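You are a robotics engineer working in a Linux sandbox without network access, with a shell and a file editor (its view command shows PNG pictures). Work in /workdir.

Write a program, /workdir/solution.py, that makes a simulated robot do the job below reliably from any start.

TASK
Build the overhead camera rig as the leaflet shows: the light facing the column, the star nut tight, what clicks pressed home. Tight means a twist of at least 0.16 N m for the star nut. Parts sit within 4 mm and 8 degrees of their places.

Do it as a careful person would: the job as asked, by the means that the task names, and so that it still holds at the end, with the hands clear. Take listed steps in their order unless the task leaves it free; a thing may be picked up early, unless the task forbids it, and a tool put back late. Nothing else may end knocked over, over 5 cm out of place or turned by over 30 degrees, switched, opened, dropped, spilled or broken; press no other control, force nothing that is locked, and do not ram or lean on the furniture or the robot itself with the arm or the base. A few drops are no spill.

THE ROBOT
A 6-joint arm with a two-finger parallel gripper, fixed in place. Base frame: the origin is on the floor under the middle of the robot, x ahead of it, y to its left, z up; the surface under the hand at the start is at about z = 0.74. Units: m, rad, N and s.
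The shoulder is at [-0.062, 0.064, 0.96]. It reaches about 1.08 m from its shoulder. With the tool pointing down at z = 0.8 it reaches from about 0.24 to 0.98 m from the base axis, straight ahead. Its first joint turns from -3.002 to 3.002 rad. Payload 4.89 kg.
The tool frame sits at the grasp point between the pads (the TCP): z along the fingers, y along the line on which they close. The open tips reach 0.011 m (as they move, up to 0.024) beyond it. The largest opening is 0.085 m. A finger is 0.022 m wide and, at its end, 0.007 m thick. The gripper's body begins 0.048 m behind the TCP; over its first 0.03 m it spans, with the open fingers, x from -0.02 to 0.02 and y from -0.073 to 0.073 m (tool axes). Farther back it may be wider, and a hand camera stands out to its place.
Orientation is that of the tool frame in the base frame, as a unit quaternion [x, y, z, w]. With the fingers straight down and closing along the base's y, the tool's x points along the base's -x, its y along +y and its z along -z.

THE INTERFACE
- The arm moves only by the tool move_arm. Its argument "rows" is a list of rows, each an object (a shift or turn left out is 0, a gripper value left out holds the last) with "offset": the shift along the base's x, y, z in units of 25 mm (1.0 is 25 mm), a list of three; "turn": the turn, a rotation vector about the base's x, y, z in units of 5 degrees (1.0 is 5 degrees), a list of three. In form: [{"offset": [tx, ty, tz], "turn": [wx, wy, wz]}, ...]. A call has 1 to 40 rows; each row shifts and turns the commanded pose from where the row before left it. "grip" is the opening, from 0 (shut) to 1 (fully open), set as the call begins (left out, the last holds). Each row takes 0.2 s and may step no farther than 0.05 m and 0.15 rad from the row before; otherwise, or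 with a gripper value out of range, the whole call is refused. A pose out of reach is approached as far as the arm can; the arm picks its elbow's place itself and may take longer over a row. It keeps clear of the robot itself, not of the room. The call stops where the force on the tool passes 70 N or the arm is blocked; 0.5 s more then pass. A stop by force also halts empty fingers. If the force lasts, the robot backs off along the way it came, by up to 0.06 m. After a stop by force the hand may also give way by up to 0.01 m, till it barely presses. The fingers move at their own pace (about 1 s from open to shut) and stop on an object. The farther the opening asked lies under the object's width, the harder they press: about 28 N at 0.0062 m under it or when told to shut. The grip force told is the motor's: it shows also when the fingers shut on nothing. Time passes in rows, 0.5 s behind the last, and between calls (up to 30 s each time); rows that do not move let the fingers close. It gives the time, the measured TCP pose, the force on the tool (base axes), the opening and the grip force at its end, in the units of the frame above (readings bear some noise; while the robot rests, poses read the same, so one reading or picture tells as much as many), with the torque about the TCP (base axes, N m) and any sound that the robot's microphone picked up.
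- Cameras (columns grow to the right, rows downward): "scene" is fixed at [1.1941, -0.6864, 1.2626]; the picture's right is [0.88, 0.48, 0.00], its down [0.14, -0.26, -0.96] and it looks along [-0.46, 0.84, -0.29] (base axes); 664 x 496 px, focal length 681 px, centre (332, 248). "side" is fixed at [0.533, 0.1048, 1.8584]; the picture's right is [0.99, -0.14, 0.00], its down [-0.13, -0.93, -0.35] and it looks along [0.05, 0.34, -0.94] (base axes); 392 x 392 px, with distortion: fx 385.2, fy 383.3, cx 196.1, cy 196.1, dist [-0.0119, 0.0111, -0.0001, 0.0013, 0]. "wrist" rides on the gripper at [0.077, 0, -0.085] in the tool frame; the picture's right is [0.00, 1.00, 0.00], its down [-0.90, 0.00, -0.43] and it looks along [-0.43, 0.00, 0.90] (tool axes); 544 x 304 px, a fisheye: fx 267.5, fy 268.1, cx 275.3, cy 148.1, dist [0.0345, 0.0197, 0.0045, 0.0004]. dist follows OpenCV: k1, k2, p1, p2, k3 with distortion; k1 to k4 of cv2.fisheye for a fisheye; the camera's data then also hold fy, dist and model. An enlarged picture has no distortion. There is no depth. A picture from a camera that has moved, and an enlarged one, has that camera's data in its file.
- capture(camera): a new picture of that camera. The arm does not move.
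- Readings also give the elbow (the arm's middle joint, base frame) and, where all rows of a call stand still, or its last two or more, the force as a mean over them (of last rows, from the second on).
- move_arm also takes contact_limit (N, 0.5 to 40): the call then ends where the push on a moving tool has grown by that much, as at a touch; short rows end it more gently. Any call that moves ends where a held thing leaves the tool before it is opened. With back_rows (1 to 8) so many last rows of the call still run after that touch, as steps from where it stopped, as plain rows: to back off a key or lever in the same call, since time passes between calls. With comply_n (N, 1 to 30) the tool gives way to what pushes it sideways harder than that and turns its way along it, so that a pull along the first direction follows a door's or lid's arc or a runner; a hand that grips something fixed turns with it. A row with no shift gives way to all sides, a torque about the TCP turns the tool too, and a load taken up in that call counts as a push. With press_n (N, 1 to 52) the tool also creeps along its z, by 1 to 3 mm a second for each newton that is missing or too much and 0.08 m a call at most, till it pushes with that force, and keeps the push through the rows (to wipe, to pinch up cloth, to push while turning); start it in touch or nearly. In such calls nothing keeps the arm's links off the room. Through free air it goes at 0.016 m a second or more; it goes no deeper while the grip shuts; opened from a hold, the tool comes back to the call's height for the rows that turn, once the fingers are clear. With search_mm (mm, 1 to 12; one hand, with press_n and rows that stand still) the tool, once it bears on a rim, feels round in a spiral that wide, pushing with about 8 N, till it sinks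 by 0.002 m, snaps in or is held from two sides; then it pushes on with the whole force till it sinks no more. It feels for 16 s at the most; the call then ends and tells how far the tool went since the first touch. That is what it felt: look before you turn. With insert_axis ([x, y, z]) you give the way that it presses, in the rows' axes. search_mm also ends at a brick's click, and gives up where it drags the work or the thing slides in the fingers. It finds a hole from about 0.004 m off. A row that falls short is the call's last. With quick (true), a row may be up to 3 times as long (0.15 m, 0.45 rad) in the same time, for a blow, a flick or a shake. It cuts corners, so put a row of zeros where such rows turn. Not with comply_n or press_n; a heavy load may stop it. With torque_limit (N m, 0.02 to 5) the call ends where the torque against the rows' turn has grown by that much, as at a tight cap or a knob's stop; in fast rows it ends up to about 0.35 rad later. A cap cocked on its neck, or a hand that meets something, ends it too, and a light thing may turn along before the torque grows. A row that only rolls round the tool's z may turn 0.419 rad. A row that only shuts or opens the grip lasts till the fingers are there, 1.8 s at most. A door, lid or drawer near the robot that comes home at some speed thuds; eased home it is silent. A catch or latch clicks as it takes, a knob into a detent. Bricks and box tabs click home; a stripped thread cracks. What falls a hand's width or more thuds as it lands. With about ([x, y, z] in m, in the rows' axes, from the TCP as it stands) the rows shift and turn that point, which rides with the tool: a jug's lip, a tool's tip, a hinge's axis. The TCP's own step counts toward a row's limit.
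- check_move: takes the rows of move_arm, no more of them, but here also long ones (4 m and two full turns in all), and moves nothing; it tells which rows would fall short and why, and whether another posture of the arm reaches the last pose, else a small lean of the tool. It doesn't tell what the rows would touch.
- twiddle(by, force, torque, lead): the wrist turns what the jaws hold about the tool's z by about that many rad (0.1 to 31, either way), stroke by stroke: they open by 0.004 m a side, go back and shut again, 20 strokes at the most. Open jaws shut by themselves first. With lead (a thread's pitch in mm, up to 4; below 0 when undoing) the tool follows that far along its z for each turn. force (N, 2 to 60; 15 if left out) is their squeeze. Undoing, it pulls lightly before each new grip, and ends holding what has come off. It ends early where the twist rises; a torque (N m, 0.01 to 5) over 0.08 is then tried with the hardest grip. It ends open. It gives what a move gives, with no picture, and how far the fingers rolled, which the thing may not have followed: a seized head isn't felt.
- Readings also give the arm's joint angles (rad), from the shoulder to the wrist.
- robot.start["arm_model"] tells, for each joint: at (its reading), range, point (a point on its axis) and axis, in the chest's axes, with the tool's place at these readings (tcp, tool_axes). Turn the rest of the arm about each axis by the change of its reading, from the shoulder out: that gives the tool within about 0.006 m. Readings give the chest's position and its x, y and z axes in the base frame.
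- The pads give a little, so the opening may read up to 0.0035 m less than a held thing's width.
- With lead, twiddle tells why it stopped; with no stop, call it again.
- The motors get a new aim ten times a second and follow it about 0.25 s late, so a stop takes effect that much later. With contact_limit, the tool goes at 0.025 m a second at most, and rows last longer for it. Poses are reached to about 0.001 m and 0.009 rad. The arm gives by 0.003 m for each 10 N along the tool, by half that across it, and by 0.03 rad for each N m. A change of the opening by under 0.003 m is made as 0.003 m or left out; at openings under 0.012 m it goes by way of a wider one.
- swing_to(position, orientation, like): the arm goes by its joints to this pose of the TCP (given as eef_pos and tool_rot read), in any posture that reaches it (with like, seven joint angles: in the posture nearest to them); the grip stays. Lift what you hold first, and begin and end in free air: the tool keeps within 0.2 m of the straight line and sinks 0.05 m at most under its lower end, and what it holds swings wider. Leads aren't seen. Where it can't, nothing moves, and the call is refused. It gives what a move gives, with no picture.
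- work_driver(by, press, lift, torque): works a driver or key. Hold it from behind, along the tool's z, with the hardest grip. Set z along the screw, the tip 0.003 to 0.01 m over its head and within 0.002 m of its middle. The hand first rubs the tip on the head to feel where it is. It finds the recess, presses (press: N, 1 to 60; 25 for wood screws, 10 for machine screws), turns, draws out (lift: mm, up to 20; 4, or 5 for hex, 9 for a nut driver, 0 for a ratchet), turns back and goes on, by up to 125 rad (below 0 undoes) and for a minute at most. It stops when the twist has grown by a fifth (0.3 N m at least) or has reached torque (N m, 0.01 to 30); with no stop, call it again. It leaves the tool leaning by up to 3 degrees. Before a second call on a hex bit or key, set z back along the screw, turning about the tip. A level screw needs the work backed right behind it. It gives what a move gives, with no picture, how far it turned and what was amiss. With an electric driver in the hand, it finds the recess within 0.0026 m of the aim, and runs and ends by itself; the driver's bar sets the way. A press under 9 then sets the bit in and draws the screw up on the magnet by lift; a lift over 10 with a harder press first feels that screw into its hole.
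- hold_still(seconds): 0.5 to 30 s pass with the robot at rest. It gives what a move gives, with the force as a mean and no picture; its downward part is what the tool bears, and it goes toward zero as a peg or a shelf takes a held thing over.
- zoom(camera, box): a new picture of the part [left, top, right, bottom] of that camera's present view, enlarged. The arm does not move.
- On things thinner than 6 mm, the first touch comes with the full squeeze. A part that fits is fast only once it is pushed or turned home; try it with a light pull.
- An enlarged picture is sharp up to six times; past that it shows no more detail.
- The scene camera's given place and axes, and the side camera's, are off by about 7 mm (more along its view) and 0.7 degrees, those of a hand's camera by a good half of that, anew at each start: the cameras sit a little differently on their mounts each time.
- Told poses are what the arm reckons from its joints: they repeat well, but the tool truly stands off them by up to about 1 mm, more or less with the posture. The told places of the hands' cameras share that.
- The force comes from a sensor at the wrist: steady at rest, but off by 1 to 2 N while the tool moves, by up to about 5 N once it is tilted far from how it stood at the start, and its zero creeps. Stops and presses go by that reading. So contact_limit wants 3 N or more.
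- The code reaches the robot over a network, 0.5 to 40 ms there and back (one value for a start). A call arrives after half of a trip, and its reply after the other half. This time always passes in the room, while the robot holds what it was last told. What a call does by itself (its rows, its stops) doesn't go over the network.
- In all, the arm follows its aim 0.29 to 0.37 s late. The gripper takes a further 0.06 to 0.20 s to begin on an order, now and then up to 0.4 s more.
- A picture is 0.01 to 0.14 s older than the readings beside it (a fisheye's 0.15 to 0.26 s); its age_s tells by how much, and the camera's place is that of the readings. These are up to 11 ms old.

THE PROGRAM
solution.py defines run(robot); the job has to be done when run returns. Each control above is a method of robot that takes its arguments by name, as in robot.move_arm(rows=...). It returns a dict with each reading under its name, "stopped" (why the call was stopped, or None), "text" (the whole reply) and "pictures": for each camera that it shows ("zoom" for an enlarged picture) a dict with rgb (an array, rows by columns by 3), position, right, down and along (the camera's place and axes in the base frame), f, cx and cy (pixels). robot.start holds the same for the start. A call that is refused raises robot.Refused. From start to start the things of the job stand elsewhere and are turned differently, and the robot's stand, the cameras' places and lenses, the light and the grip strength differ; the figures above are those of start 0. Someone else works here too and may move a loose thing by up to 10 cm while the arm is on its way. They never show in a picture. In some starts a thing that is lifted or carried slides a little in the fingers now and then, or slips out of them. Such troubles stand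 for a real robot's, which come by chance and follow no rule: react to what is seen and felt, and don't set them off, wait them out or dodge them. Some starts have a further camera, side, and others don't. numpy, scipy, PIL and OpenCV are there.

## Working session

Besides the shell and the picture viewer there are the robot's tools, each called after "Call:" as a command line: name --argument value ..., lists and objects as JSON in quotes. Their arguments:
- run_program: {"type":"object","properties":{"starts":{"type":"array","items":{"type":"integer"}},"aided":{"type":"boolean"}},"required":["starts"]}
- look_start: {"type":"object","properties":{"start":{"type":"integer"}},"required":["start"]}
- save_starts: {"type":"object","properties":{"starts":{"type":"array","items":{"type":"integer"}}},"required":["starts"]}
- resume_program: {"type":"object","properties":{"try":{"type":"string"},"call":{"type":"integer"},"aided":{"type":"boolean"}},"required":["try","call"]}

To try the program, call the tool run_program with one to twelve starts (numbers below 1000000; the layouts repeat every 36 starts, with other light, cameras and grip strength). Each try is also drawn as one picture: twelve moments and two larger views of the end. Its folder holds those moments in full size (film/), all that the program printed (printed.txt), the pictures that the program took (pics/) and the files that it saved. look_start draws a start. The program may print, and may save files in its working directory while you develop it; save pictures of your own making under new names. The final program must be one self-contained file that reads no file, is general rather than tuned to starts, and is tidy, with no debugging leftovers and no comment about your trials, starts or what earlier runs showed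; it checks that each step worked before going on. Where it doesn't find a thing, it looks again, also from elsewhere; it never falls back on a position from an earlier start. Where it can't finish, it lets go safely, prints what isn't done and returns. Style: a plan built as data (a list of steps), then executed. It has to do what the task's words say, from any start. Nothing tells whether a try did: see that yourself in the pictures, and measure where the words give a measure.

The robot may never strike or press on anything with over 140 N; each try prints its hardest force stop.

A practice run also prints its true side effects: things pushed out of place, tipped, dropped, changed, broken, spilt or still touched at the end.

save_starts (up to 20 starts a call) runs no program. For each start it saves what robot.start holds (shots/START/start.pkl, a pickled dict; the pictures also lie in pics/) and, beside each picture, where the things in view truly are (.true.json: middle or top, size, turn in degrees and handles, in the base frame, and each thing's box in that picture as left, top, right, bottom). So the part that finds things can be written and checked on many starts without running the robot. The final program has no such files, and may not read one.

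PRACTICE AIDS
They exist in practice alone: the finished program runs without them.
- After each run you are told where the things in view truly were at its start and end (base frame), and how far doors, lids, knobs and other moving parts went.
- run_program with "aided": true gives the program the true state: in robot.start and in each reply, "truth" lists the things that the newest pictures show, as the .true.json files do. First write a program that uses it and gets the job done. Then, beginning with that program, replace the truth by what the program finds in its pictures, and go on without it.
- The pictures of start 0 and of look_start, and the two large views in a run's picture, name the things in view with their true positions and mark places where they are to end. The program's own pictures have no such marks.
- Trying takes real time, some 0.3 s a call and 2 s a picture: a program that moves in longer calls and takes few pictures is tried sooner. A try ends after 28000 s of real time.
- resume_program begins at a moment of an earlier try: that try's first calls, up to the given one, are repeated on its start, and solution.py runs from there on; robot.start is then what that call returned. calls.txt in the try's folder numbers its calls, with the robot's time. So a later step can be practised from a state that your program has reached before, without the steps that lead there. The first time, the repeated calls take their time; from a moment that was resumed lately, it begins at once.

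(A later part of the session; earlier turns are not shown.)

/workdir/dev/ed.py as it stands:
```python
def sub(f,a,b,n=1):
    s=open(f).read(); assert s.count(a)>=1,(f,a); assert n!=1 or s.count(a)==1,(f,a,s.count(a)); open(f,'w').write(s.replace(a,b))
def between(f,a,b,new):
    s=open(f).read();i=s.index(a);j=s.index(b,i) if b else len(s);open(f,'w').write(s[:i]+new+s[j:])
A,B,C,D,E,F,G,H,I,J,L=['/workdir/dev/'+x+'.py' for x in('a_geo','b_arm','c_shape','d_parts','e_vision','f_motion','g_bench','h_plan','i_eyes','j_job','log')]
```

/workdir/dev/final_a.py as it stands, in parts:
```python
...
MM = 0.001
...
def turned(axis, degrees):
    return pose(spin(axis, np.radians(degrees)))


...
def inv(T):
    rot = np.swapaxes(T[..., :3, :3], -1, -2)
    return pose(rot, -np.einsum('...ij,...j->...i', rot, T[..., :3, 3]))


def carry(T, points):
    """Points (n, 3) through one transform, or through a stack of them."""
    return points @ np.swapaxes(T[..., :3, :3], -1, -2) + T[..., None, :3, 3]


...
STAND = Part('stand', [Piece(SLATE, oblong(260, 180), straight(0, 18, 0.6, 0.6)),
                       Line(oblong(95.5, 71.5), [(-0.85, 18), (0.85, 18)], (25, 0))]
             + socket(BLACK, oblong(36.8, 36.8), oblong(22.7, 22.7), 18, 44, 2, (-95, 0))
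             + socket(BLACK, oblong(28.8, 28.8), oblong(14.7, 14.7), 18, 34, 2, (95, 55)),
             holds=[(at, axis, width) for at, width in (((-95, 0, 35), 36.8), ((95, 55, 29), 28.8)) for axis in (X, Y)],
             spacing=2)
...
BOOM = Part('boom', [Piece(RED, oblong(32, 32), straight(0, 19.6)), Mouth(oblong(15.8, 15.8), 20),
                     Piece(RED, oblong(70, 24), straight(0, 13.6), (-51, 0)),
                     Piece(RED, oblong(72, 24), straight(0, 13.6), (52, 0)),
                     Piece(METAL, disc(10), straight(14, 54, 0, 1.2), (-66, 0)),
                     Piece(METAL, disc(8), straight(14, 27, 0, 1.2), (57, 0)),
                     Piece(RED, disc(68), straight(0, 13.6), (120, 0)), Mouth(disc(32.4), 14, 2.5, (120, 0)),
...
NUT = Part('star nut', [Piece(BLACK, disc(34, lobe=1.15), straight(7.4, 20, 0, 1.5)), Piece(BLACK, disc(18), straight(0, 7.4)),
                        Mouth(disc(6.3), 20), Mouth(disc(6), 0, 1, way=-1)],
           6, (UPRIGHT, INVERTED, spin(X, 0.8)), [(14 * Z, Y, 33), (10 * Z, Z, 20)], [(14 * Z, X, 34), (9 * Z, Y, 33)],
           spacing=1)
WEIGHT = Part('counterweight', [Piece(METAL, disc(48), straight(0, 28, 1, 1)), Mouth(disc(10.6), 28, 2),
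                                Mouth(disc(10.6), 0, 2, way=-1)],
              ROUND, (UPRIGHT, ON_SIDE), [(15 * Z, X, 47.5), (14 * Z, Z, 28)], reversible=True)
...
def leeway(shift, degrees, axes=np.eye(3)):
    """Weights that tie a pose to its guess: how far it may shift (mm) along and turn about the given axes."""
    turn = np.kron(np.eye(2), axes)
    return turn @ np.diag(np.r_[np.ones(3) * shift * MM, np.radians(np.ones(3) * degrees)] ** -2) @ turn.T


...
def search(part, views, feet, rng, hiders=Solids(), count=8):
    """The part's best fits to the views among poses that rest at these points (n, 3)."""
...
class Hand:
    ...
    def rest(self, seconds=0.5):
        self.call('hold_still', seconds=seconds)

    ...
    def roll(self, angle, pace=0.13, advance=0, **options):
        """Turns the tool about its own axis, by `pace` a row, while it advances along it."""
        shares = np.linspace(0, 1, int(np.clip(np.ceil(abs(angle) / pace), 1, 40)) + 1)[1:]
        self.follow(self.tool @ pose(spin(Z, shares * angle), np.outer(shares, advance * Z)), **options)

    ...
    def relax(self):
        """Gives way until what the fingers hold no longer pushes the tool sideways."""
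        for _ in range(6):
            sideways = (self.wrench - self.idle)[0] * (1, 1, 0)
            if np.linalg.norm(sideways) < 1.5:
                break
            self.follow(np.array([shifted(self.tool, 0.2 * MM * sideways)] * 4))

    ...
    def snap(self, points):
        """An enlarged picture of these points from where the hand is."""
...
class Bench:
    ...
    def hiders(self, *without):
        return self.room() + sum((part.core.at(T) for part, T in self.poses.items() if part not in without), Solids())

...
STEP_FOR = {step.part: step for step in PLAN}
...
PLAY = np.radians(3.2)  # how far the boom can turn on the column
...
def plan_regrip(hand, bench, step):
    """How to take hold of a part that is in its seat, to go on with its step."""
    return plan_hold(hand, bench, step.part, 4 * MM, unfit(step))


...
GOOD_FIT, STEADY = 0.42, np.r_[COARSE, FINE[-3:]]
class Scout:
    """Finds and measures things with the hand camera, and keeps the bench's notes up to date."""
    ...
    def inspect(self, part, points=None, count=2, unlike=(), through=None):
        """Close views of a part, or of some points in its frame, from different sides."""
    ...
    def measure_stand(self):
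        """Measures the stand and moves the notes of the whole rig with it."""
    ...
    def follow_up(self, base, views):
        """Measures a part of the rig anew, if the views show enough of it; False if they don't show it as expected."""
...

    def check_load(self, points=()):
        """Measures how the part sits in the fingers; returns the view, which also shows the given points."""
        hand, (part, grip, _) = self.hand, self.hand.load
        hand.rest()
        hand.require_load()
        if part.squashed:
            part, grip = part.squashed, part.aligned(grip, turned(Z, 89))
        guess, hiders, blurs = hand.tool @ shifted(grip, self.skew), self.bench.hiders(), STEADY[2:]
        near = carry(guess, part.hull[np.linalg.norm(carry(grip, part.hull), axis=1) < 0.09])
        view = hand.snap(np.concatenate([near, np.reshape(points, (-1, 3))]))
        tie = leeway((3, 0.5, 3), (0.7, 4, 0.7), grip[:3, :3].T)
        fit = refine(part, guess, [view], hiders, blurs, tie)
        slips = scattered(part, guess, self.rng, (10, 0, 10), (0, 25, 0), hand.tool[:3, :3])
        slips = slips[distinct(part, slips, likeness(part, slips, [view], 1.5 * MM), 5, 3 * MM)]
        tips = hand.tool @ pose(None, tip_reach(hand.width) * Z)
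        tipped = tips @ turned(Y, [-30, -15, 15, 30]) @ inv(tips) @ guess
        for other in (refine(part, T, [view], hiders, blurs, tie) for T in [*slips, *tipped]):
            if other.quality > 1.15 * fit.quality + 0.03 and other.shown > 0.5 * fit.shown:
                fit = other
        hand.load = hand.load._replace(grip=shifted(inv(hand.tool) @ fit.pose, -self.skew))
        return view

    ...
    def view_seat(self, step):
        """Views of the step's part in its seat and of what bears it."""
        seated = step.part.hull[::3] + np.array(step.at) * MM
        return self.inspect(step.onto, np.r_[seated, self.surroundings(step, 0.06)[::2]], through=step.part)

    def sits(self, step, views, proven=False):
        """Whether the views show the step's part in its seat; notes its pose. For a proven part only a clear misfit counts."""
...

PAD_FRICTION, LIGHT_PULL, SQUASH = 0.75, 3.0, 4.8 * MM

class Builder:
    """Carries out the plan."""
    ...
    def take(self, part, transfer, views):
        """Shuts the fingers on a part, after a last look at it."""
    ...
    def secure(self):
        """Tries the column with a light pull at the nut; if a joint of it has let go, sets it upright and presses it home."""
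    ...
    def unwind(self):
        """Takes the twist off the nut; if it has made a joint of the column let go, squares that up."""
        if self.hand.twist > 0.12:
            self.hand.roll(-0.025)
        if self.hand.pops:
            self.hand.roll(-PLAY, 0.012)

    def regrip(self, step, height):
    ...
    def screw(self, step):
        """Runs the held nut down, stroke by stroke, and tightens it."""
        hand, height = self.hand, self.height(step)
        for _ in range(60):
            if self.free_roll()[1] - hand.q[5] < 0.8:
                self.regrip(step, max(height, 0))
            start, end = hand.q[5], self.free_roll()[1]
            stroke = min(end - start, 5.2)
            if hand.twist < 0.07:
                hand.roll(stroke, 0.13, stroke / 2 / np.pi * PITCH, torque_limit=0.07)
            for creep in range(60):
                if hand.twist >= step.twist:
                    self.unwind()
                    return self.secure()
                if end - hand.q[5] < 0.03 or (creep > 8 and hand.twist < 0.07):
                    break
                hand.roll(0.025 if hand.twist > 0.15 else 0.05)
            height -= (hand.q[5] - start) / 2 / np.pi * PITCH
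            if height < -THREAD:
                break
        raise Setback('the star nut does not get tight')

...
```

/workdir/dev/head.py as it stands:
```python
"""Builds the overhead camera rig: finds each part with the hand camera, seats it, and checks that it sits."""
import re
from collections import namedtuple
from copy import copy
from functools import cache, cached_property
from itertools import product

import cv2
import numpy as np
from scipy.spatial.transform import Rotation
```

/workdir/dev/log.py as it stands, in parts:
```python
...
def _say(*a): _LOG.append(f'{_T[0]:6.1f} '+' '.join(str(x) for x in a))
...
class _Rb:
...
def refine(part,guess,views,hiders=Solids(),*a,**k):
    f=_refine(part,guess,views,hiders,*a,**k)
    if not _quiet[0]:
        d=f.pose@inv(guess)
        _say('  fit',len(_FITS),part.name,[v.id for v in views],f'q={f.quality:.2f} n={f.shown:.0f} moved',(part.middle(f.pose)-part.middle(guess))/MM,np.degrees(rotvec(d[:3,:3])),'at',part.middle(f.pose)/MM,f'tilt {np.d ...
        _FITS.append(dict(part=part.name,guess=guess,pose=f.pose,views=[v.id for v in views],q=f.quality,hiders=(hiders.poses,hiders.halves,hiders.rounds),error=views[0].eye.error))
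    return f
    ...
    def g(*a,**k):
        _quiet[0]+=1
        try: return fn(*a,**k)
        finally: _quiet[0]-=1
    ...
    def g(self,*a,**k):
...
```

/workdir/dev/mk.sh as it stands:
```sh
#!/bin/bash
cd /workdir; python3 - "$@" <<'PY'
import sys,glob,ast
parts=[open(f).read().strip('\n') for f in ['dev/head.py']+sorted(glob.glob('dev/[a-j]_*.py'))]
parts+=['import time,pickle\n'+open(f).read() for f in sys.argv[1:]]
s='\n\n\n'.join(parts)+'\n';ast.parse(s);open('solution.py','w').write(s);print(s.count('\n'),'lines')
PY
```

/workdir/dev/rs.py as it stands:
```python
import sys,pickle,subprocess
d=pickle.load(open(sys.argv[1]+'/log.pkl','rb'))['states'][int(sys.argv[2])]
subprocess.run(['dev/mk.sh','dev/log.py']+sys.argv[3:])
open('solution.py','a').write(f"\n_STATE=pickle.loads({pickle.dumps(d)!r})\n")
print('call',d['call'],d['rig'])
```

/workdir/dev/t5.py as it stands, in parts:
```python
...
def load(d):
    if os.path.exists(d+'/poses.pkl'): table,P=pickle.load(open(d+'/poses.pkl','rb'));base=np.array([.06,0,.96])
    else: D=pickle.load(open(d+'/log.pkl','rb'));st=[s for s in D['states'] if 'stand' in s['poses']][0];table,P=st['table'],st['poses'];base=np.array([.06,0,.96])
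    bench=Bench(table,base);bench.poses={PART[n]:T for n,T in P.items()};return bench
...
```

```bash
cd /workdir; cat > dev/tw.py <<'E'
import sys,re
for d in sys.argv[1:]:
    try: L=open(d+'/log.txt').read()
    except: continue
    i=L.find('> screw');j=L.find('> advance counter',i);seg=L[i:j].split('\n')
    M=[(k,float(re.search(r'M \[.*?, .*?, (.*?)\]',l)[1]),l) for k,l in enumerate(seg) if ' M [' in l]
    s=[k for k,l in enumerate(seg) if '> secure' in l]
    if not s: continue
    before=[m for m in M if m[0]<s[0]][-9:];after=[m[1] for m in M if m[0]>s[0]]
    tag=lambda l:''.join(w[0] for x in re.findall(r'heard: (.*)',l) for w in re.findall('snap|pop',x))+('U' if "'rows': 5}" in l else '')
    print(d[5:],' '.join(f'{m[1]*100:.0f}{tag(m[2])}' for m in before),'| min',min(after),'max',max(after),'secures',len(s))
E
python3 dev/tw.py runs/047_* runs/048_* runs/049_* runs/050_*
cat > dev/x_tw.py <<'E'
def _tr():
    _R[0].capture(camera='scene');t=_TRUTH
    return [t[n]['yaw'] for n in('slate stand','black column','silver column','red boom','star nut')]
def _adv(b,step):
    h,bench,nut=b.hand,b.bench,STEP_FOR[NUT]
    v=b.scout.view_seat(nut);b.scout.sits(nut,v);b.take(NUT,plan_regrip(h,bench,nut),v);h.relax();p=h.pops;q=h.q[5];print(_tr())
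    for k in range(30):
        h.roll(0.015);h.rest();print(round(np.degrees(h.q[5]-q),1),round(h.twist,3),h.pops-p,end=' | ')
        if h.pops>p or h.twist>0.27: break
    print(_tr());raise SystemExit
Builder.advance=_adv
E
python3 dev/rs.py runs/048_start75 6 dev/x_tw.py
```

```text
047_start40 21 5p 24 25s 27 28 30 -2p -5U | min -0.17 max 0.04 secures 1
047_start51 22 5p 26 27s 28 31 32 1p -2U | min -0.04 max 0.05 secures 2
047_start53 21 4p 23 25s 26 26 28 -9 -6pU | min -0.04 max 0.1 secures 2
047_start54 17 18 21 3p 23 25s 26 2p -6U | min -0.04 max 0.02 secures 1
047_start55 22 3p 24 26s 28 30 32p 1 -2U | min 0.0 max 0.05 secures 1
047_start73 18 22 5p 25 26s 28 29 -2p -5U | min -0.03 max 0.02 secures 1
047_start80 0p 15 21s 20 22 24 28p -4 -9U | min -0.08 max -0.03 secures 1
047_start84 18 18 4p 17 23s 25p 28s -2p -4U | min -0.03 max 0.0 secures 1
048_start74 2p 22 23s 26 27 27 31p 1 -3U | min -0.14 max 0.03 secures 2
048_start75 16 20 20 5p 16 25s 30 -1p -2U | min -0.22 max 0.05 secures 1
048_start76 20 3p 24 25s 26 27p 31 -1 -8U | min -0.12 max 0.01 secures 1
048_start77 20 22 7p 22 17s 26 30 2p -4U | min -0.08 max 0.02 secures 1
048_start78 4 -20p 0 6 22 24 28 0 -6U | min -0.12 max 0.01 secures 2
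048_start79 0p 6 22 25 24 27 30 -3 -6U | min -0.08 max 0.06 secures 1
048_start80 16 1p 21s 22p 22s 24 28 -22 -8pU | min -0.05 max -0.02 secures 1
048_start81 19 20 4p 23 25s 26 29 -2p -5U | min -0.1 max 0.02 secures 1
049_start20 4p 22 22s 26 25 27 30p -2 -3U | min -0.05 max 0.0 secures 1
049_start21 1p 3 21 23 27 26 29 -2 -7U | min -0.21 max 0.0 secures 1
049_start22 16 19 22 3p 23 26s 28 -4p -7U | min -0.25 max 0.01 secures 1
049_start23 22 24 3p 27 28s 29 30 -10 -2pU | min -0.1 max 0.04 secures 1
049_start24 17 22s 24 25 27 26 30p -4 -3U | min -0.05 max 0.02 secures 1
049_start25 20 22 2p 23s 24 27 29 0p -3U | min -0.03 max 0.07 secures 1
050_start22 19 19 0p 22 22s 24 26 -3p -1U | min -0.26 max 0.11 secures 1
050_start57 20 21 6p 25 28s 29 31p 2 -4U | min -0.03 max 0.02 secures 1
050_start58 20 22 3p 24 25s 25 29 1p -4U | min -0.09 max 0.03 secures 1
050_start82 2p 7 25 28 28 30 32 -1 -4U | min -0.28 max 0.08 secures 1
050_start83 1p 23 24s 20 27 24 31p -3 -6U | min -0.18 max 0.07 secures 1
050_start85 19 4p 22 22s 25 26 30p -1 -4U | min -0.03 max 0.11 secures 1
050_start86 22 4p -19 5 21 30 32 1 -3U | min -0.06 max 0.05 secures 1
050_start87 19 21 21 22 24 26 27 31 -27 | min -0.24 max 0.0 secures 1
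2561 lines
call 375 ['stand', 'black column', 'silver column', 'boom', 'star nut']
```

Call:
resume_program --try "048_start75" --call 375 --aided true

```text
start 75: the program ran to its end; ended at 749 s after 20 calls; force stops 0; side effects: rig nut is still touched; picture: runs/055_start75/film.png
truly, at the start (base frame, m): slate stand middle [0.57, 0.489, 0.762], turned -41.0 degrees; red boom middle [0.231, 0.67, 0.775], turned -39.0 degrees; counterweight middle [0.394, 0.634, 0.762], turned -26.0 degrees; small camera middle [0.97, 0.172, 0.762], turned -135.0 degrees; black column middle [0.372, 0.769, 0.806], turned -47.0 degrees; silver column middle [0.44, 0.696, 0.798], turned -47.0 degrees; star nut middle [0.327, 0.792, 0.758], turned 71.0 degrees; battery pack middle [0.516, 0.334, 0.751], turned 129.0 degrees; microphone middle [0.735, 0.173, 0.759], turned 76.0 degrees; foam windscreen middle [0.85, 0.384, 0.76], turned 111.0 degrees; video light middle [0.651, 0.287, 0.758], turned 57.0 degrees; leaflet middle [0.664, 0.574, 1.05], turned -45.0 degrees
truly, at the end (base frame, m): slate stand middle [0.546, 0.475, 0.762], turned -50.0 degrees; red boom middle [0.506, 0.521, 0.945], turned -52.0 degrees; counterweight middle [0.394, 0.634, 0.762], turned -26.0 degrees; small camera middle [0.97, 0.172, 0.762], turned -135.0 degrees; black column middle [0.484, 0.548, 0.816], turned -51.0 degrees; silver column middle [0.485, 0.548, 0.903], turned -52.0 degrees; star nut middle [0.485, 0.548, 0.949], turned 77.0 degrees; battery pack middle [0.516, 0.334, 0.751], turned 129.0 degrees; microphone middle [0.735, 0.173, 0.759], turned 76.0 degrees; foam windscreen middle [0.85, 0.384, 0.76], turned 111.0 degrees; video light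 middle [0.651, 0.287, 0.758], turned 57.0 degrees; leaflet middle [0.664, 0.574, 1.05], turned -45.0 degrees; column board middle [0.347, 0.678, 0.748], turned -47.0 degrees
[-50.0, -50.0, -51.0, -51.0, 78.0]
0.9 0.03 1 | [-50.0, -51.0, -52.0, -52.0, 77.0]
cpu 3
```

```bash
cd /workdir/dev; python3 - <<'E'
from ed import *
sub(J,'''        """Takes the twist off the nut; if it has made a joint of the column let go, squares that up."""
        if self.hand.twist > 0.12:
            self.hand.roll(-0.025)
        if self.hand.pops:
            self.hand.roll(-PLAY, 0.012)
''','''        """Takes the twist off the nut; if it has made a joint of the column let go, turns the boom back along the stand."""
        if self.hand.twist > 0.12:
            self.hand.roll(-0.025)
        if self.hand.pops:
            self.hand.roll(np.clip(self.scout.boom_yaw(-PLAY), -1.5 * PLAY, PLAY), 0.012)

    def square_up(self):
        """Secures the column; if that leaves the boom askew, turns the column by the nut and secures it again."""
        self.secure()
        yaw = self.scout.boom_yaw(0)
        if abs(yaw) > ASKEW:
            self.hand.roll(np.clip(yaw, -PLAY, PLAY), 0.012)
            self.secure()
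''')
sub(J,'''                    return self.secure()
''','''                    return self.square_up()
''')
sub(J,"PAD_FRICTION, LIGHT_PULL, SQUASH = 0.75, 3.0, 4.8 * MM","PAD_FRICTION, LIGHT_PULL, SQUASH, ASKEW = 0.75, 3.0, 4.8 * MM, np.radians(1.2)")
sub(I,'''    def check_load(self, points=()):''','''    def boom_yaw(self, default):
        """How far the boom is turned on the stand, as seen from over the nut; the default if that does not show."""
        bench, noted = self.bench, self.bench.poses[BOOM]
        self.hand.rest()
        views, tie = [self.hand.snap(carry(noted, BOOM.hull))], leeway((2, 2, 0.7), (1, 1, 4))
        stand = refine(STAND, bench.poses[STAND], views, bench.hiders(STAND), STEADY, leeway((1, 1, 0.1), (0.1, 0.1, 0.5)))
        boom = max((refine(BOOM, noted @ turned(Z, degrees), views, bench.hiders(BOOM), STEADY, tie) for degrees in (-5, -2, 1)),
                   key=lambda fit: fit.quality)
        if boom.quality < GOOD_FIT or boom.shown < 80:
            return default
        x, y = (inv(stand.pose if stand.quality > GOOD_FIT else bench.poses[STAND]) @ boom.pose)[:2, 0]
        return np.arctan2(y, x)

    def check_load(self, points=()):''')
E
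cat >> log.py <<'E'
_by=Scout.boom_yaw
def _yaw(self,d):
    r=_by(self,d);_say('   boom yaw',round(np.degrees(r),2),'DEFAULT'*(r==d));return r
Scout.boom_yaw=_yaw
E
cat > x_sq.py <<'E'
_adv0=Builder.advance
def _adv(b,step):
    if step.part is not WEIGHT: return _adv0(b,step)
    bench=b.bench;print('last',np.degrees(0));b.scout.measure_stand()
    v=b.scout.inspect(BOOM,None,3);ok=b.scout.follow_up(BOOM,v)
    r=inv(bench.poses[STAND])@bench.poses[BOOM];print('est',ok,np.degrees(np.arctan2(r[1,0],r[0,0])).round(1),((r@[.12,0,0,1])[1]*1e3).round(1))
    print(*[l for l in _LOG if 'boom yaw' in l],sep='\n');raise SystemExit
Builder.advance=_adv
E
cd ..; grep -n "def leeway" -A6 dev/*.py; for r in 050_start58 048_start75 049_start21; do grep -B1 "> advance star" runs/$r/log.txt | grep state; done;  python3 dev/rs.py runs/050_start58 5 dev/x_sq.py
```

```text
dev/e_vision.py:190:def leeway(shift, degrees, axes=np.eye(3)):
dev/e_vision.py-191-    """Weights that tie a pose to its guess: how far it may shift (mm) along and turn about the given axes."""
dev/e_vision.py-192-    turn = np.kron(np.eye(2), axes)
dev/e_vision.py-193-    return turn @ np.diag(np.r_[np.ones(3) * shift * MM, np.radians(np.ones(3) * degrees)] ** -2) @ turn.T
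dev/e_vision.py-194-
dev/e_vision.py-195-
dev/e_vision.py-196-FLAT = leeway((30, 30, 0.3), (0.1, 0.1, 5))
--
dev/final_a.py:755:def leeway(shift, degrees, axes=np.eye(3)):
dev/final_a.py-756-    """Weights that tie a pose to its guess: how far it may shift (mm) along and turn about the given axes."""
dev/final_a.py-757-    turn = np.kron(np.eye(2), axes)
dev/final_a.py-758-    return turn @ np.diag(np.r_[np.ones(3) * shift * MM, np.radians(np.ones(3) * degrees)] ** -2) @ turn.T
dev/final_a.py-759-
dev/final_a.py-760-
dev/final_a.py-761-FLAT = leeway((30, 30, 0.3), (0.1, 0.1, 5))
 392.1 = state 4 call 194
 458.2 = state 5 call 228
 374.8 = state 4 call 191
 436.9 = state 5 call 226
 401.9 = state 4 call 204
 456.1 = state 5 call 237
2583 lines
call 228 ['stand', 'black column', 'silver column', 'boom']
```

Call:
resume_program --try "050_start58" --call 228

```text
start 58: the program ran to its end; ended at 1303 s after 484 calls; force stops 0; side effects: none; picture: runs/056_start58/film.png
truly, at the start (base frame, m): slate stand middle [0.605, 0.473, 0.762], turned -137.0 degrees; red boom middle [0.253, 0.683, 0.775], turned -18.0 degrees; counterweight middle [0.48, 0.627, 0.762], turned -146.0 degrees; small camera middle [0.75, 0.27, 0.779], turned -6.0 degrees; black column middle [0.419, 0.766, 0.806], turned -45.0 degrees; silver column middle [0.489, 0.695, 0.798], turned -45.0 degrees; star nut middle [0.501, 0.786, 0.75], turned 102.0 degrees; battery pack middle [0.778, 0.445, 0.751], turned 28.0 degrees; microphone middle [0.954, 0.195, 0.759], turned 148.0 degrees; foam windscreen middle [0.864, 0.287, 0.768], turned -142.0 degrees; video light middle [0.993, 0.305, 0.753], turned 42.0 degrees; gas cartridge middle [-0.042, 0.759, 0.774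], turned -45.0 degrees; cartridge rest middle [-0.04, 0.762, 0.748], turned -45.0 degrees; column board middle [0.397, 0.674, 0.748], turned -45.0 degrees; gas knob middle [-0.159, 0.643, 0.75], turned -45.0 degrees; flame plate middle [-0.216, 0.699, 0.746], turned -45.0 degrees
truly, at the end (base frame, m): slate stand middle [0.587, 0.415, 0.762], turned -137.0 degrees; red boom middle [0.628, 0.452, 0.944], turned -135.0 degrees; counterweight middle [0.48, 0.627, 0.762], turned -146.0 degrees; small camera middle [0.75, 0.27, 0.779], turned -6.0 degrees; black column middle [0.655, 0.479, 0.816], turned -47.0 degrees; silver column middle [0.653, 0.477, 0.904], turned -47.0 degrees; star nut middle [0.651, 0.476, 0.949], turned 106.0 degrees; battery pack middle [0.778, 0.445, 0.751], turned 28.0 degrees; microphone middle [0.954, 0.195, 0.759], turned 149.0 degrees; foam windscreen middle [0.864, 0.287, 0.768], turned -142.0 degrees; video light middle [0.993, 0.305, 0.753], turned 42.0 degrees; camera board middle [0.848, 0.244, 0.748], turned -48.0 degrees; leaflet middle [0.735, 0.573, 1.05], turned -45.0 degrees
of type 'numpy.bool'

setback: can't multiply sequence by non-int of type 'numpy.bool'
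"solution.py", line 2336, in advance
    self.screw(step)
    ~~~~~~~~~~^^^^^^
  File "solution.py", line 2497, in g
    try: r=fn(self,*a,**k)
           ~~^^^^^^^^^^^^^
  File "solution.py", line 2178, in screw
    self.unwind()
    ~~~~~~~~~~~^^
  File "solution.py", line 2143, in unwind
    self.hand.roll(np.clip(self.scout.boom_yaw(-PLAY), -1.5 * PLAY, PLAY), 0.012)
                           ~~~~~~~~~~~~~~~~~~~^^^^^^^
  File "solution.py", line 2569, in _yaw
    r=_by(self,d);_say('   boom yaw',round(np.degrees(r),2),'DEFAULT'*(r==d));return r
                                                            ~~~~~~~~~^^~~~~~
TypeError: can't multiply sequence by non-int of type 'numpy.bool'

setback: can't multiply sequence by non-int of type 'numpy.bool'
"solution.py", line 2336, in advance
    self.screw(step)
    ~~~~~~~~~~^^^^^^
  File "solution.py", line 2497, in g
    try: r=fn(self,*a,**k)
           ~~^^^^^^^^^^^^^
  File "solution.py", line 2178, in screw
    self.unwind()
    ~~~~~~~~~~~^^
  File "solution.py", line 2143, in unwind
    self.hand.roll(np.clip(self.scout.boom_yaw(-PLAY), -1.5 * PLAY, PLAY), 0.012)
                           ~~~~~~~~~~~~~~~~~~~^^^^^^^
  File "solution.py", line 2569, in _yaw
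    r=_by(self,d);_say('   boom yaw',round(np.degrees(r),2),'DEFAULT'*(r==d));return r
                                                            ~~~~~~~~~^^~~~~~
TypeError: can't multiply sequence by non-int of type 'numpy.bool'

setback: can't multiply sequence by non-int of type 'numpy.bool'
"solution.py", line 2336, in advance
    self.screw(step)
    ~~~~~~~~~~^^^^^^
  File "solution.py", line 2497, in g
    try: r=fn(self,*a,**k)
           ~~^^^^^^^^^^^^^
  File "solution.py", line 2178, in screw
    self.unwind()
    ~~~~~~~~~~~^^
  File "solution.py", line 2143, in unwind
    self.hand.roll(np.clip(self.scout.boom_yaw(-PLAY), -1.5 * PLAY, PLAY), 0.012)
                           ~~~~~~~~~~~~~~~~~~~^^^^^^^
  File "solution.py", line 2569, in _yaw
    r=_by(self,d);_say('   boom yaw',round(np.degrees(r),2),'DEFAULT'*(r==d));return r
                                                            ~~~~~~~~~^^~~~~~
TypeError: can't multiply sequence by non-int of type 'numpy.bool'

setback: can't multiply sequence by non-int of type 'numpy.bool'
not done: star nut, counterweight, camera, battery, microphone, windscreen, light, pressing the column home
cpu 87
```

```bash
cd /workdir; d=$(ls -d runs/056_*); grep -B4 -A3 "boom yaw" $d/log.txt | cut -c1-170; python3 dev/rs.py runs/048_start75 5 dev/x_sq.py
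```

```text
  File "solution.py", line 2143, in unwind
    self.hand.roll(np.clip(self.scout.boom_yaw(-PLAY), -1.5 * PLAY, PLAY), 0.012)
                           ~~~~~~~~~~~~~~~~~~~^^^^^^^
  File "solution.py", line 2569, in _yaw
    r=_by(self,d);_say('   boom yaw',round(np.degrees(r),2),'DEFAULT'*(r==d));return r
                                                            ~~~~~~~~~^^~~~~~
TypeError: can't multiply sequence by non-int of type 'numpy.bool'

--
  File "solution.py", line 2143, in unwind
    self.hand.roll(np.clip(self.scout.boom_yaw(-PLAY), -1.5 * PLAY, PLAY), 0.012)
                           ~~~~~~~~~~~~~~~~~~~^^^^^^^
  File "solution.py", line 2569, in _yaw
    r=_by(self,d);_say('   boom yaw',round(np.degrees(r),2),'DEFAULT'*(r==d));return r
                                                            ~~~~~~~~~^^~~~~~
TypeError: can't multiply sequence by non-int of type 'numpy.bool'

--
  File "solution.py", line 2143, in unwind
    self.hand.roll(np.clip(self.scout.boom_yaw(-PLAY), -1.5 * PLAY, PLAY), 0.012)
                           ~~~~~~~~~~~~~~~~~~~^^^^^^^
  File "solution.py", line 2569, in _yaw
    r=_by(self,d);_say('   boom yaw',round(np.degrees(r),2),'DEFAULT'*(r==d));return r
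                                                            ~~~~~~~~~^^~~~~~
TypeError: can't multiply sequence by non-int of type 'numpy.bool'

--
  File "solution.py", line 2143, in unwind
    self.hand.roll(np.clip(self.scout.boom_yaw(-PLAY), -1.5 * PLAY, PLAY), 0.012)
                           ~~~~~~~~~~~~~~~~~~~^^^^^^^
  File "solution.py", line 2569, in _yaw
    r=_by(self,d);_say('   boom yaw',round(np.degrees(r),2),'DEFAULT'*(r==d));return r
                                                            ~~~~~~~~~^^~~~~~
TypeError: can't multiply sequence by non-int of type 'numpy.bool'

--
  File "solution.py", line 2143, in unwind
    self.hand.roll(np.clip(self.scout.boom_yaw(-PLAY), -1.5 * PLAY, PLAY), 0.012)
                           ~~~~~~~~~~~~~~~~~~~^^^^^^^
  File "solution.py", line 2569, in _yaw
    r=_by(self,d);_say('   boom yaw',round(np.degrees(r),2),'DEFAULT'*(r==d));return r
                                                            ~~~~~~~~~^^~~~~~
TypeError: can't multiply sequence by non-int of type 'numpy.bool'

--
  File "solution.py", line 2143, in unwind
    self.hand.roll(np.clip(self.scout.boom_yaw(-PLAY), -1.5 * PLAY, PLAY), 0.012)
                           ~~~~~~~~~~~~~~~~~~~^^^^^^^
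  File "solution.py", line 2569, in _yaw
    r=_by(self,d);_say('   boom yaw',round(np.degrees(r),2),'DEFAULT'*(r==d));return r
                                                            ~~~~~~~~~^^~~~~~
TypeError: can't multiply sequence by non-int of type 'numpy.bool'

--
  File "solution.py", line 2143, in unwind
    self.hand.roll(np.clip(self.scout.boom_yaw(-PLAY), -1.5 * PLAY, PLAY), 0.012)
                           ~~~~~~~~~~~~~~~~~~~^^^^^^^
  File "solution.py", line 2569, in _yaw
    r=_by(self,d);_say('   boom yaw',round(np.degrees(r),2),'DEFAULT'*(r==d));return r
                                                            ~~~~~~~~~^^~~~~~
TypeError: can't multiply sequence by non-int of type 'numpy.bool'

--
  File "solution.py", line 2143, in unwind
    self.hand.roll(np.clip(self.scout.boom_yaw(-PLAY), -1.5 * PLAY, PLAY), 0.012)
                           ~~~~~~~~~~~~~~~~~~~^^^^^^^
  File "solution.py", line 2569, in _yaw
    r=_by(self,d);_say('   boom yaw',round(np.degrees(r),2),'DEFAULT'*(r==d));return r
                                                            ~~~~~~~~~^^~~~~~
TypeError: can't multiply sequence by non-int of type 'numpy.bool'

--
  File "solution.py", line 2143, in unwind
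    self.hand.roll(np.clip(self.scout.boom_yaw(-PLAY), -1.5 * PLAY, PLAY), 0.012)
                           ~~~~~~~~~~~~~~~~~~~^^^^^^^
  File "solution.py", line 2569, in _yaw
    r=_by(self,d);_say('   boom yaw',round(np.degrees(r),2),'DEFAULT'*(r==d));return r
                                                            ~~~~~~~~~^^~~~~~
TypeError: can't multiply sequence by non-int of type 'numpy.bool'

--
  File "solution.py", line 2143, in unwind
    self.hand.roll(np.clip(self.scout.boom_yaw(-PLAY), -1.5 * PLAY, PLAY), 0.012)
                           ~~~~~~~~~~~~~~~~~~~^^^^^^^
  File "solution.py", line 2569, in _yaw
    r=_by(self,d);_say('   boom yaw',round(np.degrees(r),2),'DEFAULT'*(r==d));return r
                                                            ~~~~~~~~~^^~~~~~
TypeError: can't multiply sequence by non-int of type 'numpy.bool'

--
  File "solution.py", line 2143, in unwind
    self.hand.roll(np.clip(self.scout.boom_yaw(-PLAY), -1.5 * PLAY, PLAY), 0.012)
                           ~~~~~~~~~~~~~~~~~~~^^^^^^^
  File "solution.py", line 2569, in _yaw
    r=_by(self,d);_say('   boom yaw',round(np.degrees(r),2),'DEFAULT'*(r==d));return r
                                                            ~~~~~~~~~^^~~~~~
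TypeError: can't multiply sequence by non-int of type 'numpy.bool'

2583 lines
call 226 ['stand', 'black column', 'silver column', 'boom']
```

Call:
resume_program --try "048_start75" --call 226

```text
start 75: the program ran to its end; ended at 1250 s after 478 calls; force stops 0; side effects: none; picture: runs/057_start75/film.png
truly, at the start (base frame, m): slate stand middle [0.57, 0.489, 0.762], turned -41.0 degrees; red boom middle [0.231, 0.67, 0.775], turned -39.0 degrees; counterweight middle [0.394, 0.634, 0.762], turned -26.0 degrees; small camera middle [0.97, 0.172, 0.762], turned -135.0 degrees; black column middle [0.372, 0.769, 0.806], turned -47.0 degrees; silver column middle [0.44, 0.696, 0.798], turned -47.0 degrees; star nut middle [0.327, 0.792, 0.758], turned 71.0 degrees; battery pack middle [0.516, 0.334, 0.751], turned 129.0 degrees; microphone middle [0.735, 0.173, 0.759], turned 76.0 degrees; foam windscreen middle [0.85, 0.384, 0.76], turned 111.0 degrees; video light middle [0.651, 0.287, 0.758], turned 57.0 degrees; leaflet middle [0.664, 0.574, 1.05], turned -45.0 degrees
truly, at the end (base frame, m): slate stand middle [0.546, 0.475, 0.762], turned -50.0 degrees; red boom middle [0.512, 0.518, 0.944], turned -49.0 degrees; counterweight middle [0.394, 0.634, 0.762], turned -26.0 degrees; small camera middle [0.97, 0.172, 0.762], turned -135.0 degrees; black column middle [0.486, 0.546, 0.816], turned -50.0 degrees; silver column middle [0.488, 0.544, 0.904], turned -51.0 degrees; star nut middle [0.49, 0.543, 0.949], turned 69.0 degrees; battery pack middle [0.516, 0.334, 0.751], turned 129.0 degrees; microphone middle [0.735, 0.173, 0.759], turned 76.0 degrees; foam windscreen middle [0.85, 0.384, 0.76], turned 111.0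 degrees; video light middle [0.651, 0.287, 0.758], turned 57.0 degrees; leaflet middle [0.664, 0.574, 1.05], turned -45.0 degrees; column board middle [0.347, 0.678, 0.748], turned -47.0 degrees
of type 'numpy.bool'

setback: can't multiply sequence by non-int of type 'numpy.bool'
"solution.py", line 2336, in advance
    self.screw(step)
    ~~~~~~~~~~^^^^^^
  File "solution.py", line 2497, in g
    try: r=fn(self,*a,**k)
           ~~^^^^^^^^^^^^^
  File "solution.py", line 2178, in screw
    self.unwind()
    ~~~~~~~~~~~^^
  File "solution.py", line 2143, in unwind
    self.hand.roll(np.clip(self.scout.boom_yaw(-PLAY), -1.5 * PLAY, PLAY), 0.012)
                           ~~~~~~~~~~~~~~~~~~~^^^^^^^
  File "solution.py", line 2569, in _yaw
    r=_by(self,d);_say('   boom yaw',round(np.degrees(r),2),'DEFAULT'*(r==d));return r
                                                            ~~~~~~~~~^^~~~~~
TypeError: can't multiply sequence by non-int of type 'numpy.bool'

setback: can't multiply sequence by non-int of type 'numpy.bool'
"solution.py", line 2336, in advance
    self.screw(step)
    ~~~~~~~~~~^^^^^^
  File "solution.py", line 2497, in g
    try: r=fn(self,*a,**k)
           ~~^^^^^^^^^^^^^
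  File "solution.py", line 2178, in screw
    self.unwind()
    ~~~~~~~~~~~^^
  File "solution.py", line 2143, in unwind
    self.hand.roll(np.clip(self.scout.boom_yaw(-PLAY), -1.5 * PLAY, PLAY), 0.012)
                           ~~~~~~~~~~~~~~~~~~~^^^^^^^
  File "solution.py", line 2569, in _yaw
    r=_by(self,d);_say('   boom yaw',round(np.degrees(r),2),'DEFAULT'*(r==d));return r
                                                            ~~~~~~~~~^^~~~~~
TypeError: can't multiply sequence by non-int of type 'numpy.bool'

setback: can't multiply sequence by non-int of type 'numpy.bool'
"solution.py", line 2336, in advance
    self.screw(step)
    ~~~~~~~~~~^^^^^^
  File "solution.py", line 2497, in g
    try: r=fn(self,*a,**k)
           ~~^^^^^^^^^^^^^
  File "solution.py", line 2178, in screw
    self.unwind()
    ~~~~~~~~~~~^^
  File "solution.py", line 2143, in unwind
    self.hand.roll(np.clip(self.scout.boom_yaw(-PLAY), -1.5 * PLAY, PLAY), 0.012)
                           ~~~~~~~~~~~~~~~~~~~^^^^^^^
  File "solution.py", line 2569, in _yaw
    r=_by(self,d);_say('   boom yaw',round(np.degrees(r),2),'DEFAULT'*(r==d));return r
                                                            ~~~~~~~~~^^~~~~~
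TypeError: can't multiply sequence by non-int of type 'numpy.bool'

setback: can't multiply sequence by non-int of type 'numpy.bool'
not done: star nut, counterweight, camera, battery, microphone, windscreen, light, pressing the column home
cpu 89
```

```bash
cd /workdir; sed -i "s/'DEFAULT'\*(r==d)/'DEFAULT' if r==d else ''/" dev/log.py; python3 - <<'E'
import pickle,numpy as np
for d in('056_start58','057_start75'):
    D=pickle.load(open(f'runs/{d}/log.pkl','rb'));F=D['fits']
    for i,f in enumerate(F):
        if f['part']=='stand' and len(f['views'])==1 and all(g['part']=='boom' for g in F[i+1:i+4]):
            y=lambda T:np.degrees(np.arctan2(T[1,0],T[0,0]))
            print(d,'stand q %.2f dyaw %.2f'%(f['q'],y(np.linalg.inv(f['guess'])@f['pose'])),' boom',[(round(float(g['q']),2),round(float(y(np.linalg.inv(f['pose'])@g['pose'])),1)) for g in F[i+1:i+4]],f['views'])
E
grep "fit.*boom \[[0-9]*\]" runs/057_start75/log.txt | head -6 | cut -c1-150; dev/mk.sh dev/log.py; python3 - <<'E'
import re
s=open('/workdir/solution.py').read();i=s.find('_by=Scout');print(s[i:i+220])
E
```

```text
056_start58 stand q 0.61 dyaw 0.08  boom [(0.18, -3.7), (0.45, -2.9), (0.45, -2.9)] [7]
056_start58 stand q 0.73 dyaw 0.10  boom [(0.46, -0.3), (0.46, -0.3), (0.46, -0.3)] [13]
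056_start58 stand q 0.68 dyaw 0.13  boom [(0.16, -3.1), (0.44, 1.4), (0.44, 1.4)] [19]
056_start58 stand q 0.69 dyaw 0.01  boom [(0.43, 1.4), (0.43, 1.5), (0.44, 1.5)] [32]
056_start58 stand q 0.69 dyaw -0.01  boom [(0.15, -3.2), (0.44, 1.5), (0.44, 1.5)] [38]
056_start58 stand q 0.71 dyaw -0.02  boom [(0.16, -2.5), (0.45, 1.1), (0.45, 1.1)] [44]
056_start58 stand q 0.67 dyaw 0.07  boom [(0.17, -0.5), (0.48, 1.1), (0.37, 1.5)] [57]
056_start58 stand q 0.71 dyaw 0.04  boom [(0.14, -3.6), (0.43, 1.3), (0.43, 1.3)] [63]
056_start58 stand q 0.70 dyaw 0.03  boom [(0.15, -2.8), (0.44, 1.0), (0.44, 1.0)] [69]
056_start58 stand q 0.68 dyaw 0.02  boom [(0.45, 1.3), (0.45, 1.3), (0.45, 1.3)] [82]
056_start58 stand q 0.67 dyaw -0.01  boom [(0.44, 1.7), (0.44, 1.7), (0.26, 3.2)] [88]
057_start75 stand q 0.73 dyaw 0.16  boom [(0.52, -4.2), (0.52, -4.2), (0.53, -4.2)] [7]
057_start75 stand q 0.77 dyaw 0.14  boom [(0.17, -6.1), (0.38, -1.1), (0.48, -1.4)] [13]
057_start75 stand q 0.75 dyaw 0.20  boom [(0.17, -3.2), (0.52, 0.7), (0.52, 0.7)] [19]
057_start75 stand q 0.66 dyaw -0.00  boom [(0.14, -4.4), (0.24, -0.7), (0.52, 0.7)] [32]
057_start75 stand q 0.66 dyaw -0.07  boom [(0.14, -5.2), (0.21, -0.8), (0.52, 0.9)] [38]
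057_start75 stand q 0.69 dyaw -0.04  boom [(0.11, -5.3), (0.19, -0.7), (0.53, 1.2)] [44]
057_start75 stand q 0.74 dyaw 0.07  boom [(0.16, -6.6), (0.15, -2.9), (0.52, 0.4)] [57]
057_start75 stand q 0.69 dyaw 0.11  boom [(0.13, -4.9), (0.52, 0.5), (0.52, 0.5)] [63]
057_start75 stand q 0.71 dyaw 0.10  boom [(0.13, -4.4), (0.53, 0.6), (0.53, 0.6)] [69]
057_start75 stand q 0.69 dyaw 0.12  boom [(0.14, -4.1), (0.52, 0.7), (0.52, 0.7)] [82]
057_start75 stand q 0.68 dyaw 0.11  boom [(0.13, -3.8), (0.51, 0.6), (0.51, 0.6)] [88]
 654.9   fit 9 boom [7] q=0.52 n=176 moved [-0.41  0.67  1.56] [-1.03 -1.96  2.09] at [505.33 519.72 945.5 ] tilt 1.9
 654.9   fit 10 boom [7] q=0.52 n=176 moved [-1.86 -0.37  1.57] [-1.08 -1.83 -0.91] at [505.33 519.71 945.5 ] tilt 1.9
 654.9   fit 11 boom [7] q=0.53 n=176 moved [-3.26 -1.47  1.56] [-1.14 -1.74 -3.91] at [505.32 519.72 945.5 ] tilt 1.9
 701.4   fit 18 boom [13] q=0.17 n=192 moved [ 0.94  0.19 -0.93] [0.55 0.84 0.69] at [505.3  519.94 943.16] tilt 4.3
 701.4   fit 19 boom [13] q=0.38 n=199 moved [ 2.02 -0.59  0.37] [ 0.06 -0.77  2.6 ] at [507.83 520.18 944.46] tilt 3.0
 701.4   fit 20 boom [13] q=0.48 n=195 moved [ 0.62 -1.54  0.8 ] [-1.27 -0.99 -0.69] at [507.83 520.33 944.9 ] tilt 1.7
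2571 lines
_by=Scout.boom_yaw
def _yaw(self,d):
    r=_by(self,d);_say('   boom yaw',round(np.degrees(r),2),'DEFAULT' if r==d else '');return r
Scout.boom_yaw=_yaw
```

```bash
cd /workdir/dev; python3 - <<'E'
from ed import *
sub(I,'''        boom = max((refine(BOOM, noted @ turned(Z, degrees), views, bench.hiders(BOOM), STEADY, tie) for degrees in (-5, -2, 1)),
                   key=lambda fit: fit.quality)
        if boom.quality < GOOD_FIT or boom.shown < 80:
''','''        fits = (refine(BOOM, T, views, bench.hiders(BOOM), STEADY, tie) for T in noted @ turned(Z, np.arange(-6, 5, 2)))
        boom = max(fits, key=lambda fit: fit.quality)
        if boom.quality < GOOD_FIT - 0.08 or boom.shown < 80:
''')
E
cd ..; dev/mk.sh; cat dev/off.py | head -30; python3 - <<'E'
import sys;sys.path.insert(0,'/workdir');import solution as S,numpy as np
print((np.eye(4)@S.turned(S.Z,np.arange(-6,5,2))).shape)
E
dev/mk.sh dev/log.py
```

```text
2441 lines
from rl import *
import types
def mk(d,k):
    D,view,eye=loadrun(d);st=D['states'][k]
    s=st['start'];s={**s,'pictures':{n:{**p,'rgb':np.full(p['rgb'],128,np.uint8)} for n,p in s['pictures'].items()}}
    h=Hand(types.SimpleNamespace(start=s));P={p.name:p for p in LOOSE+BOARDS+[STAND]}
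    b=Bench(st['table'],h.arm.base);b.poses={P[k]:T for k,T in st['poses'].items()};b.rig=[P[k] for k in st['rig']]
    h.q=st['q'];h.tool=h.arm.tool(h.q);h.width=st['width'];h.eye.mount,h.eye.error,h.eye.cast=st['eye']
    return h,b,D,view
(6, 4, 4)
2571 lines
```

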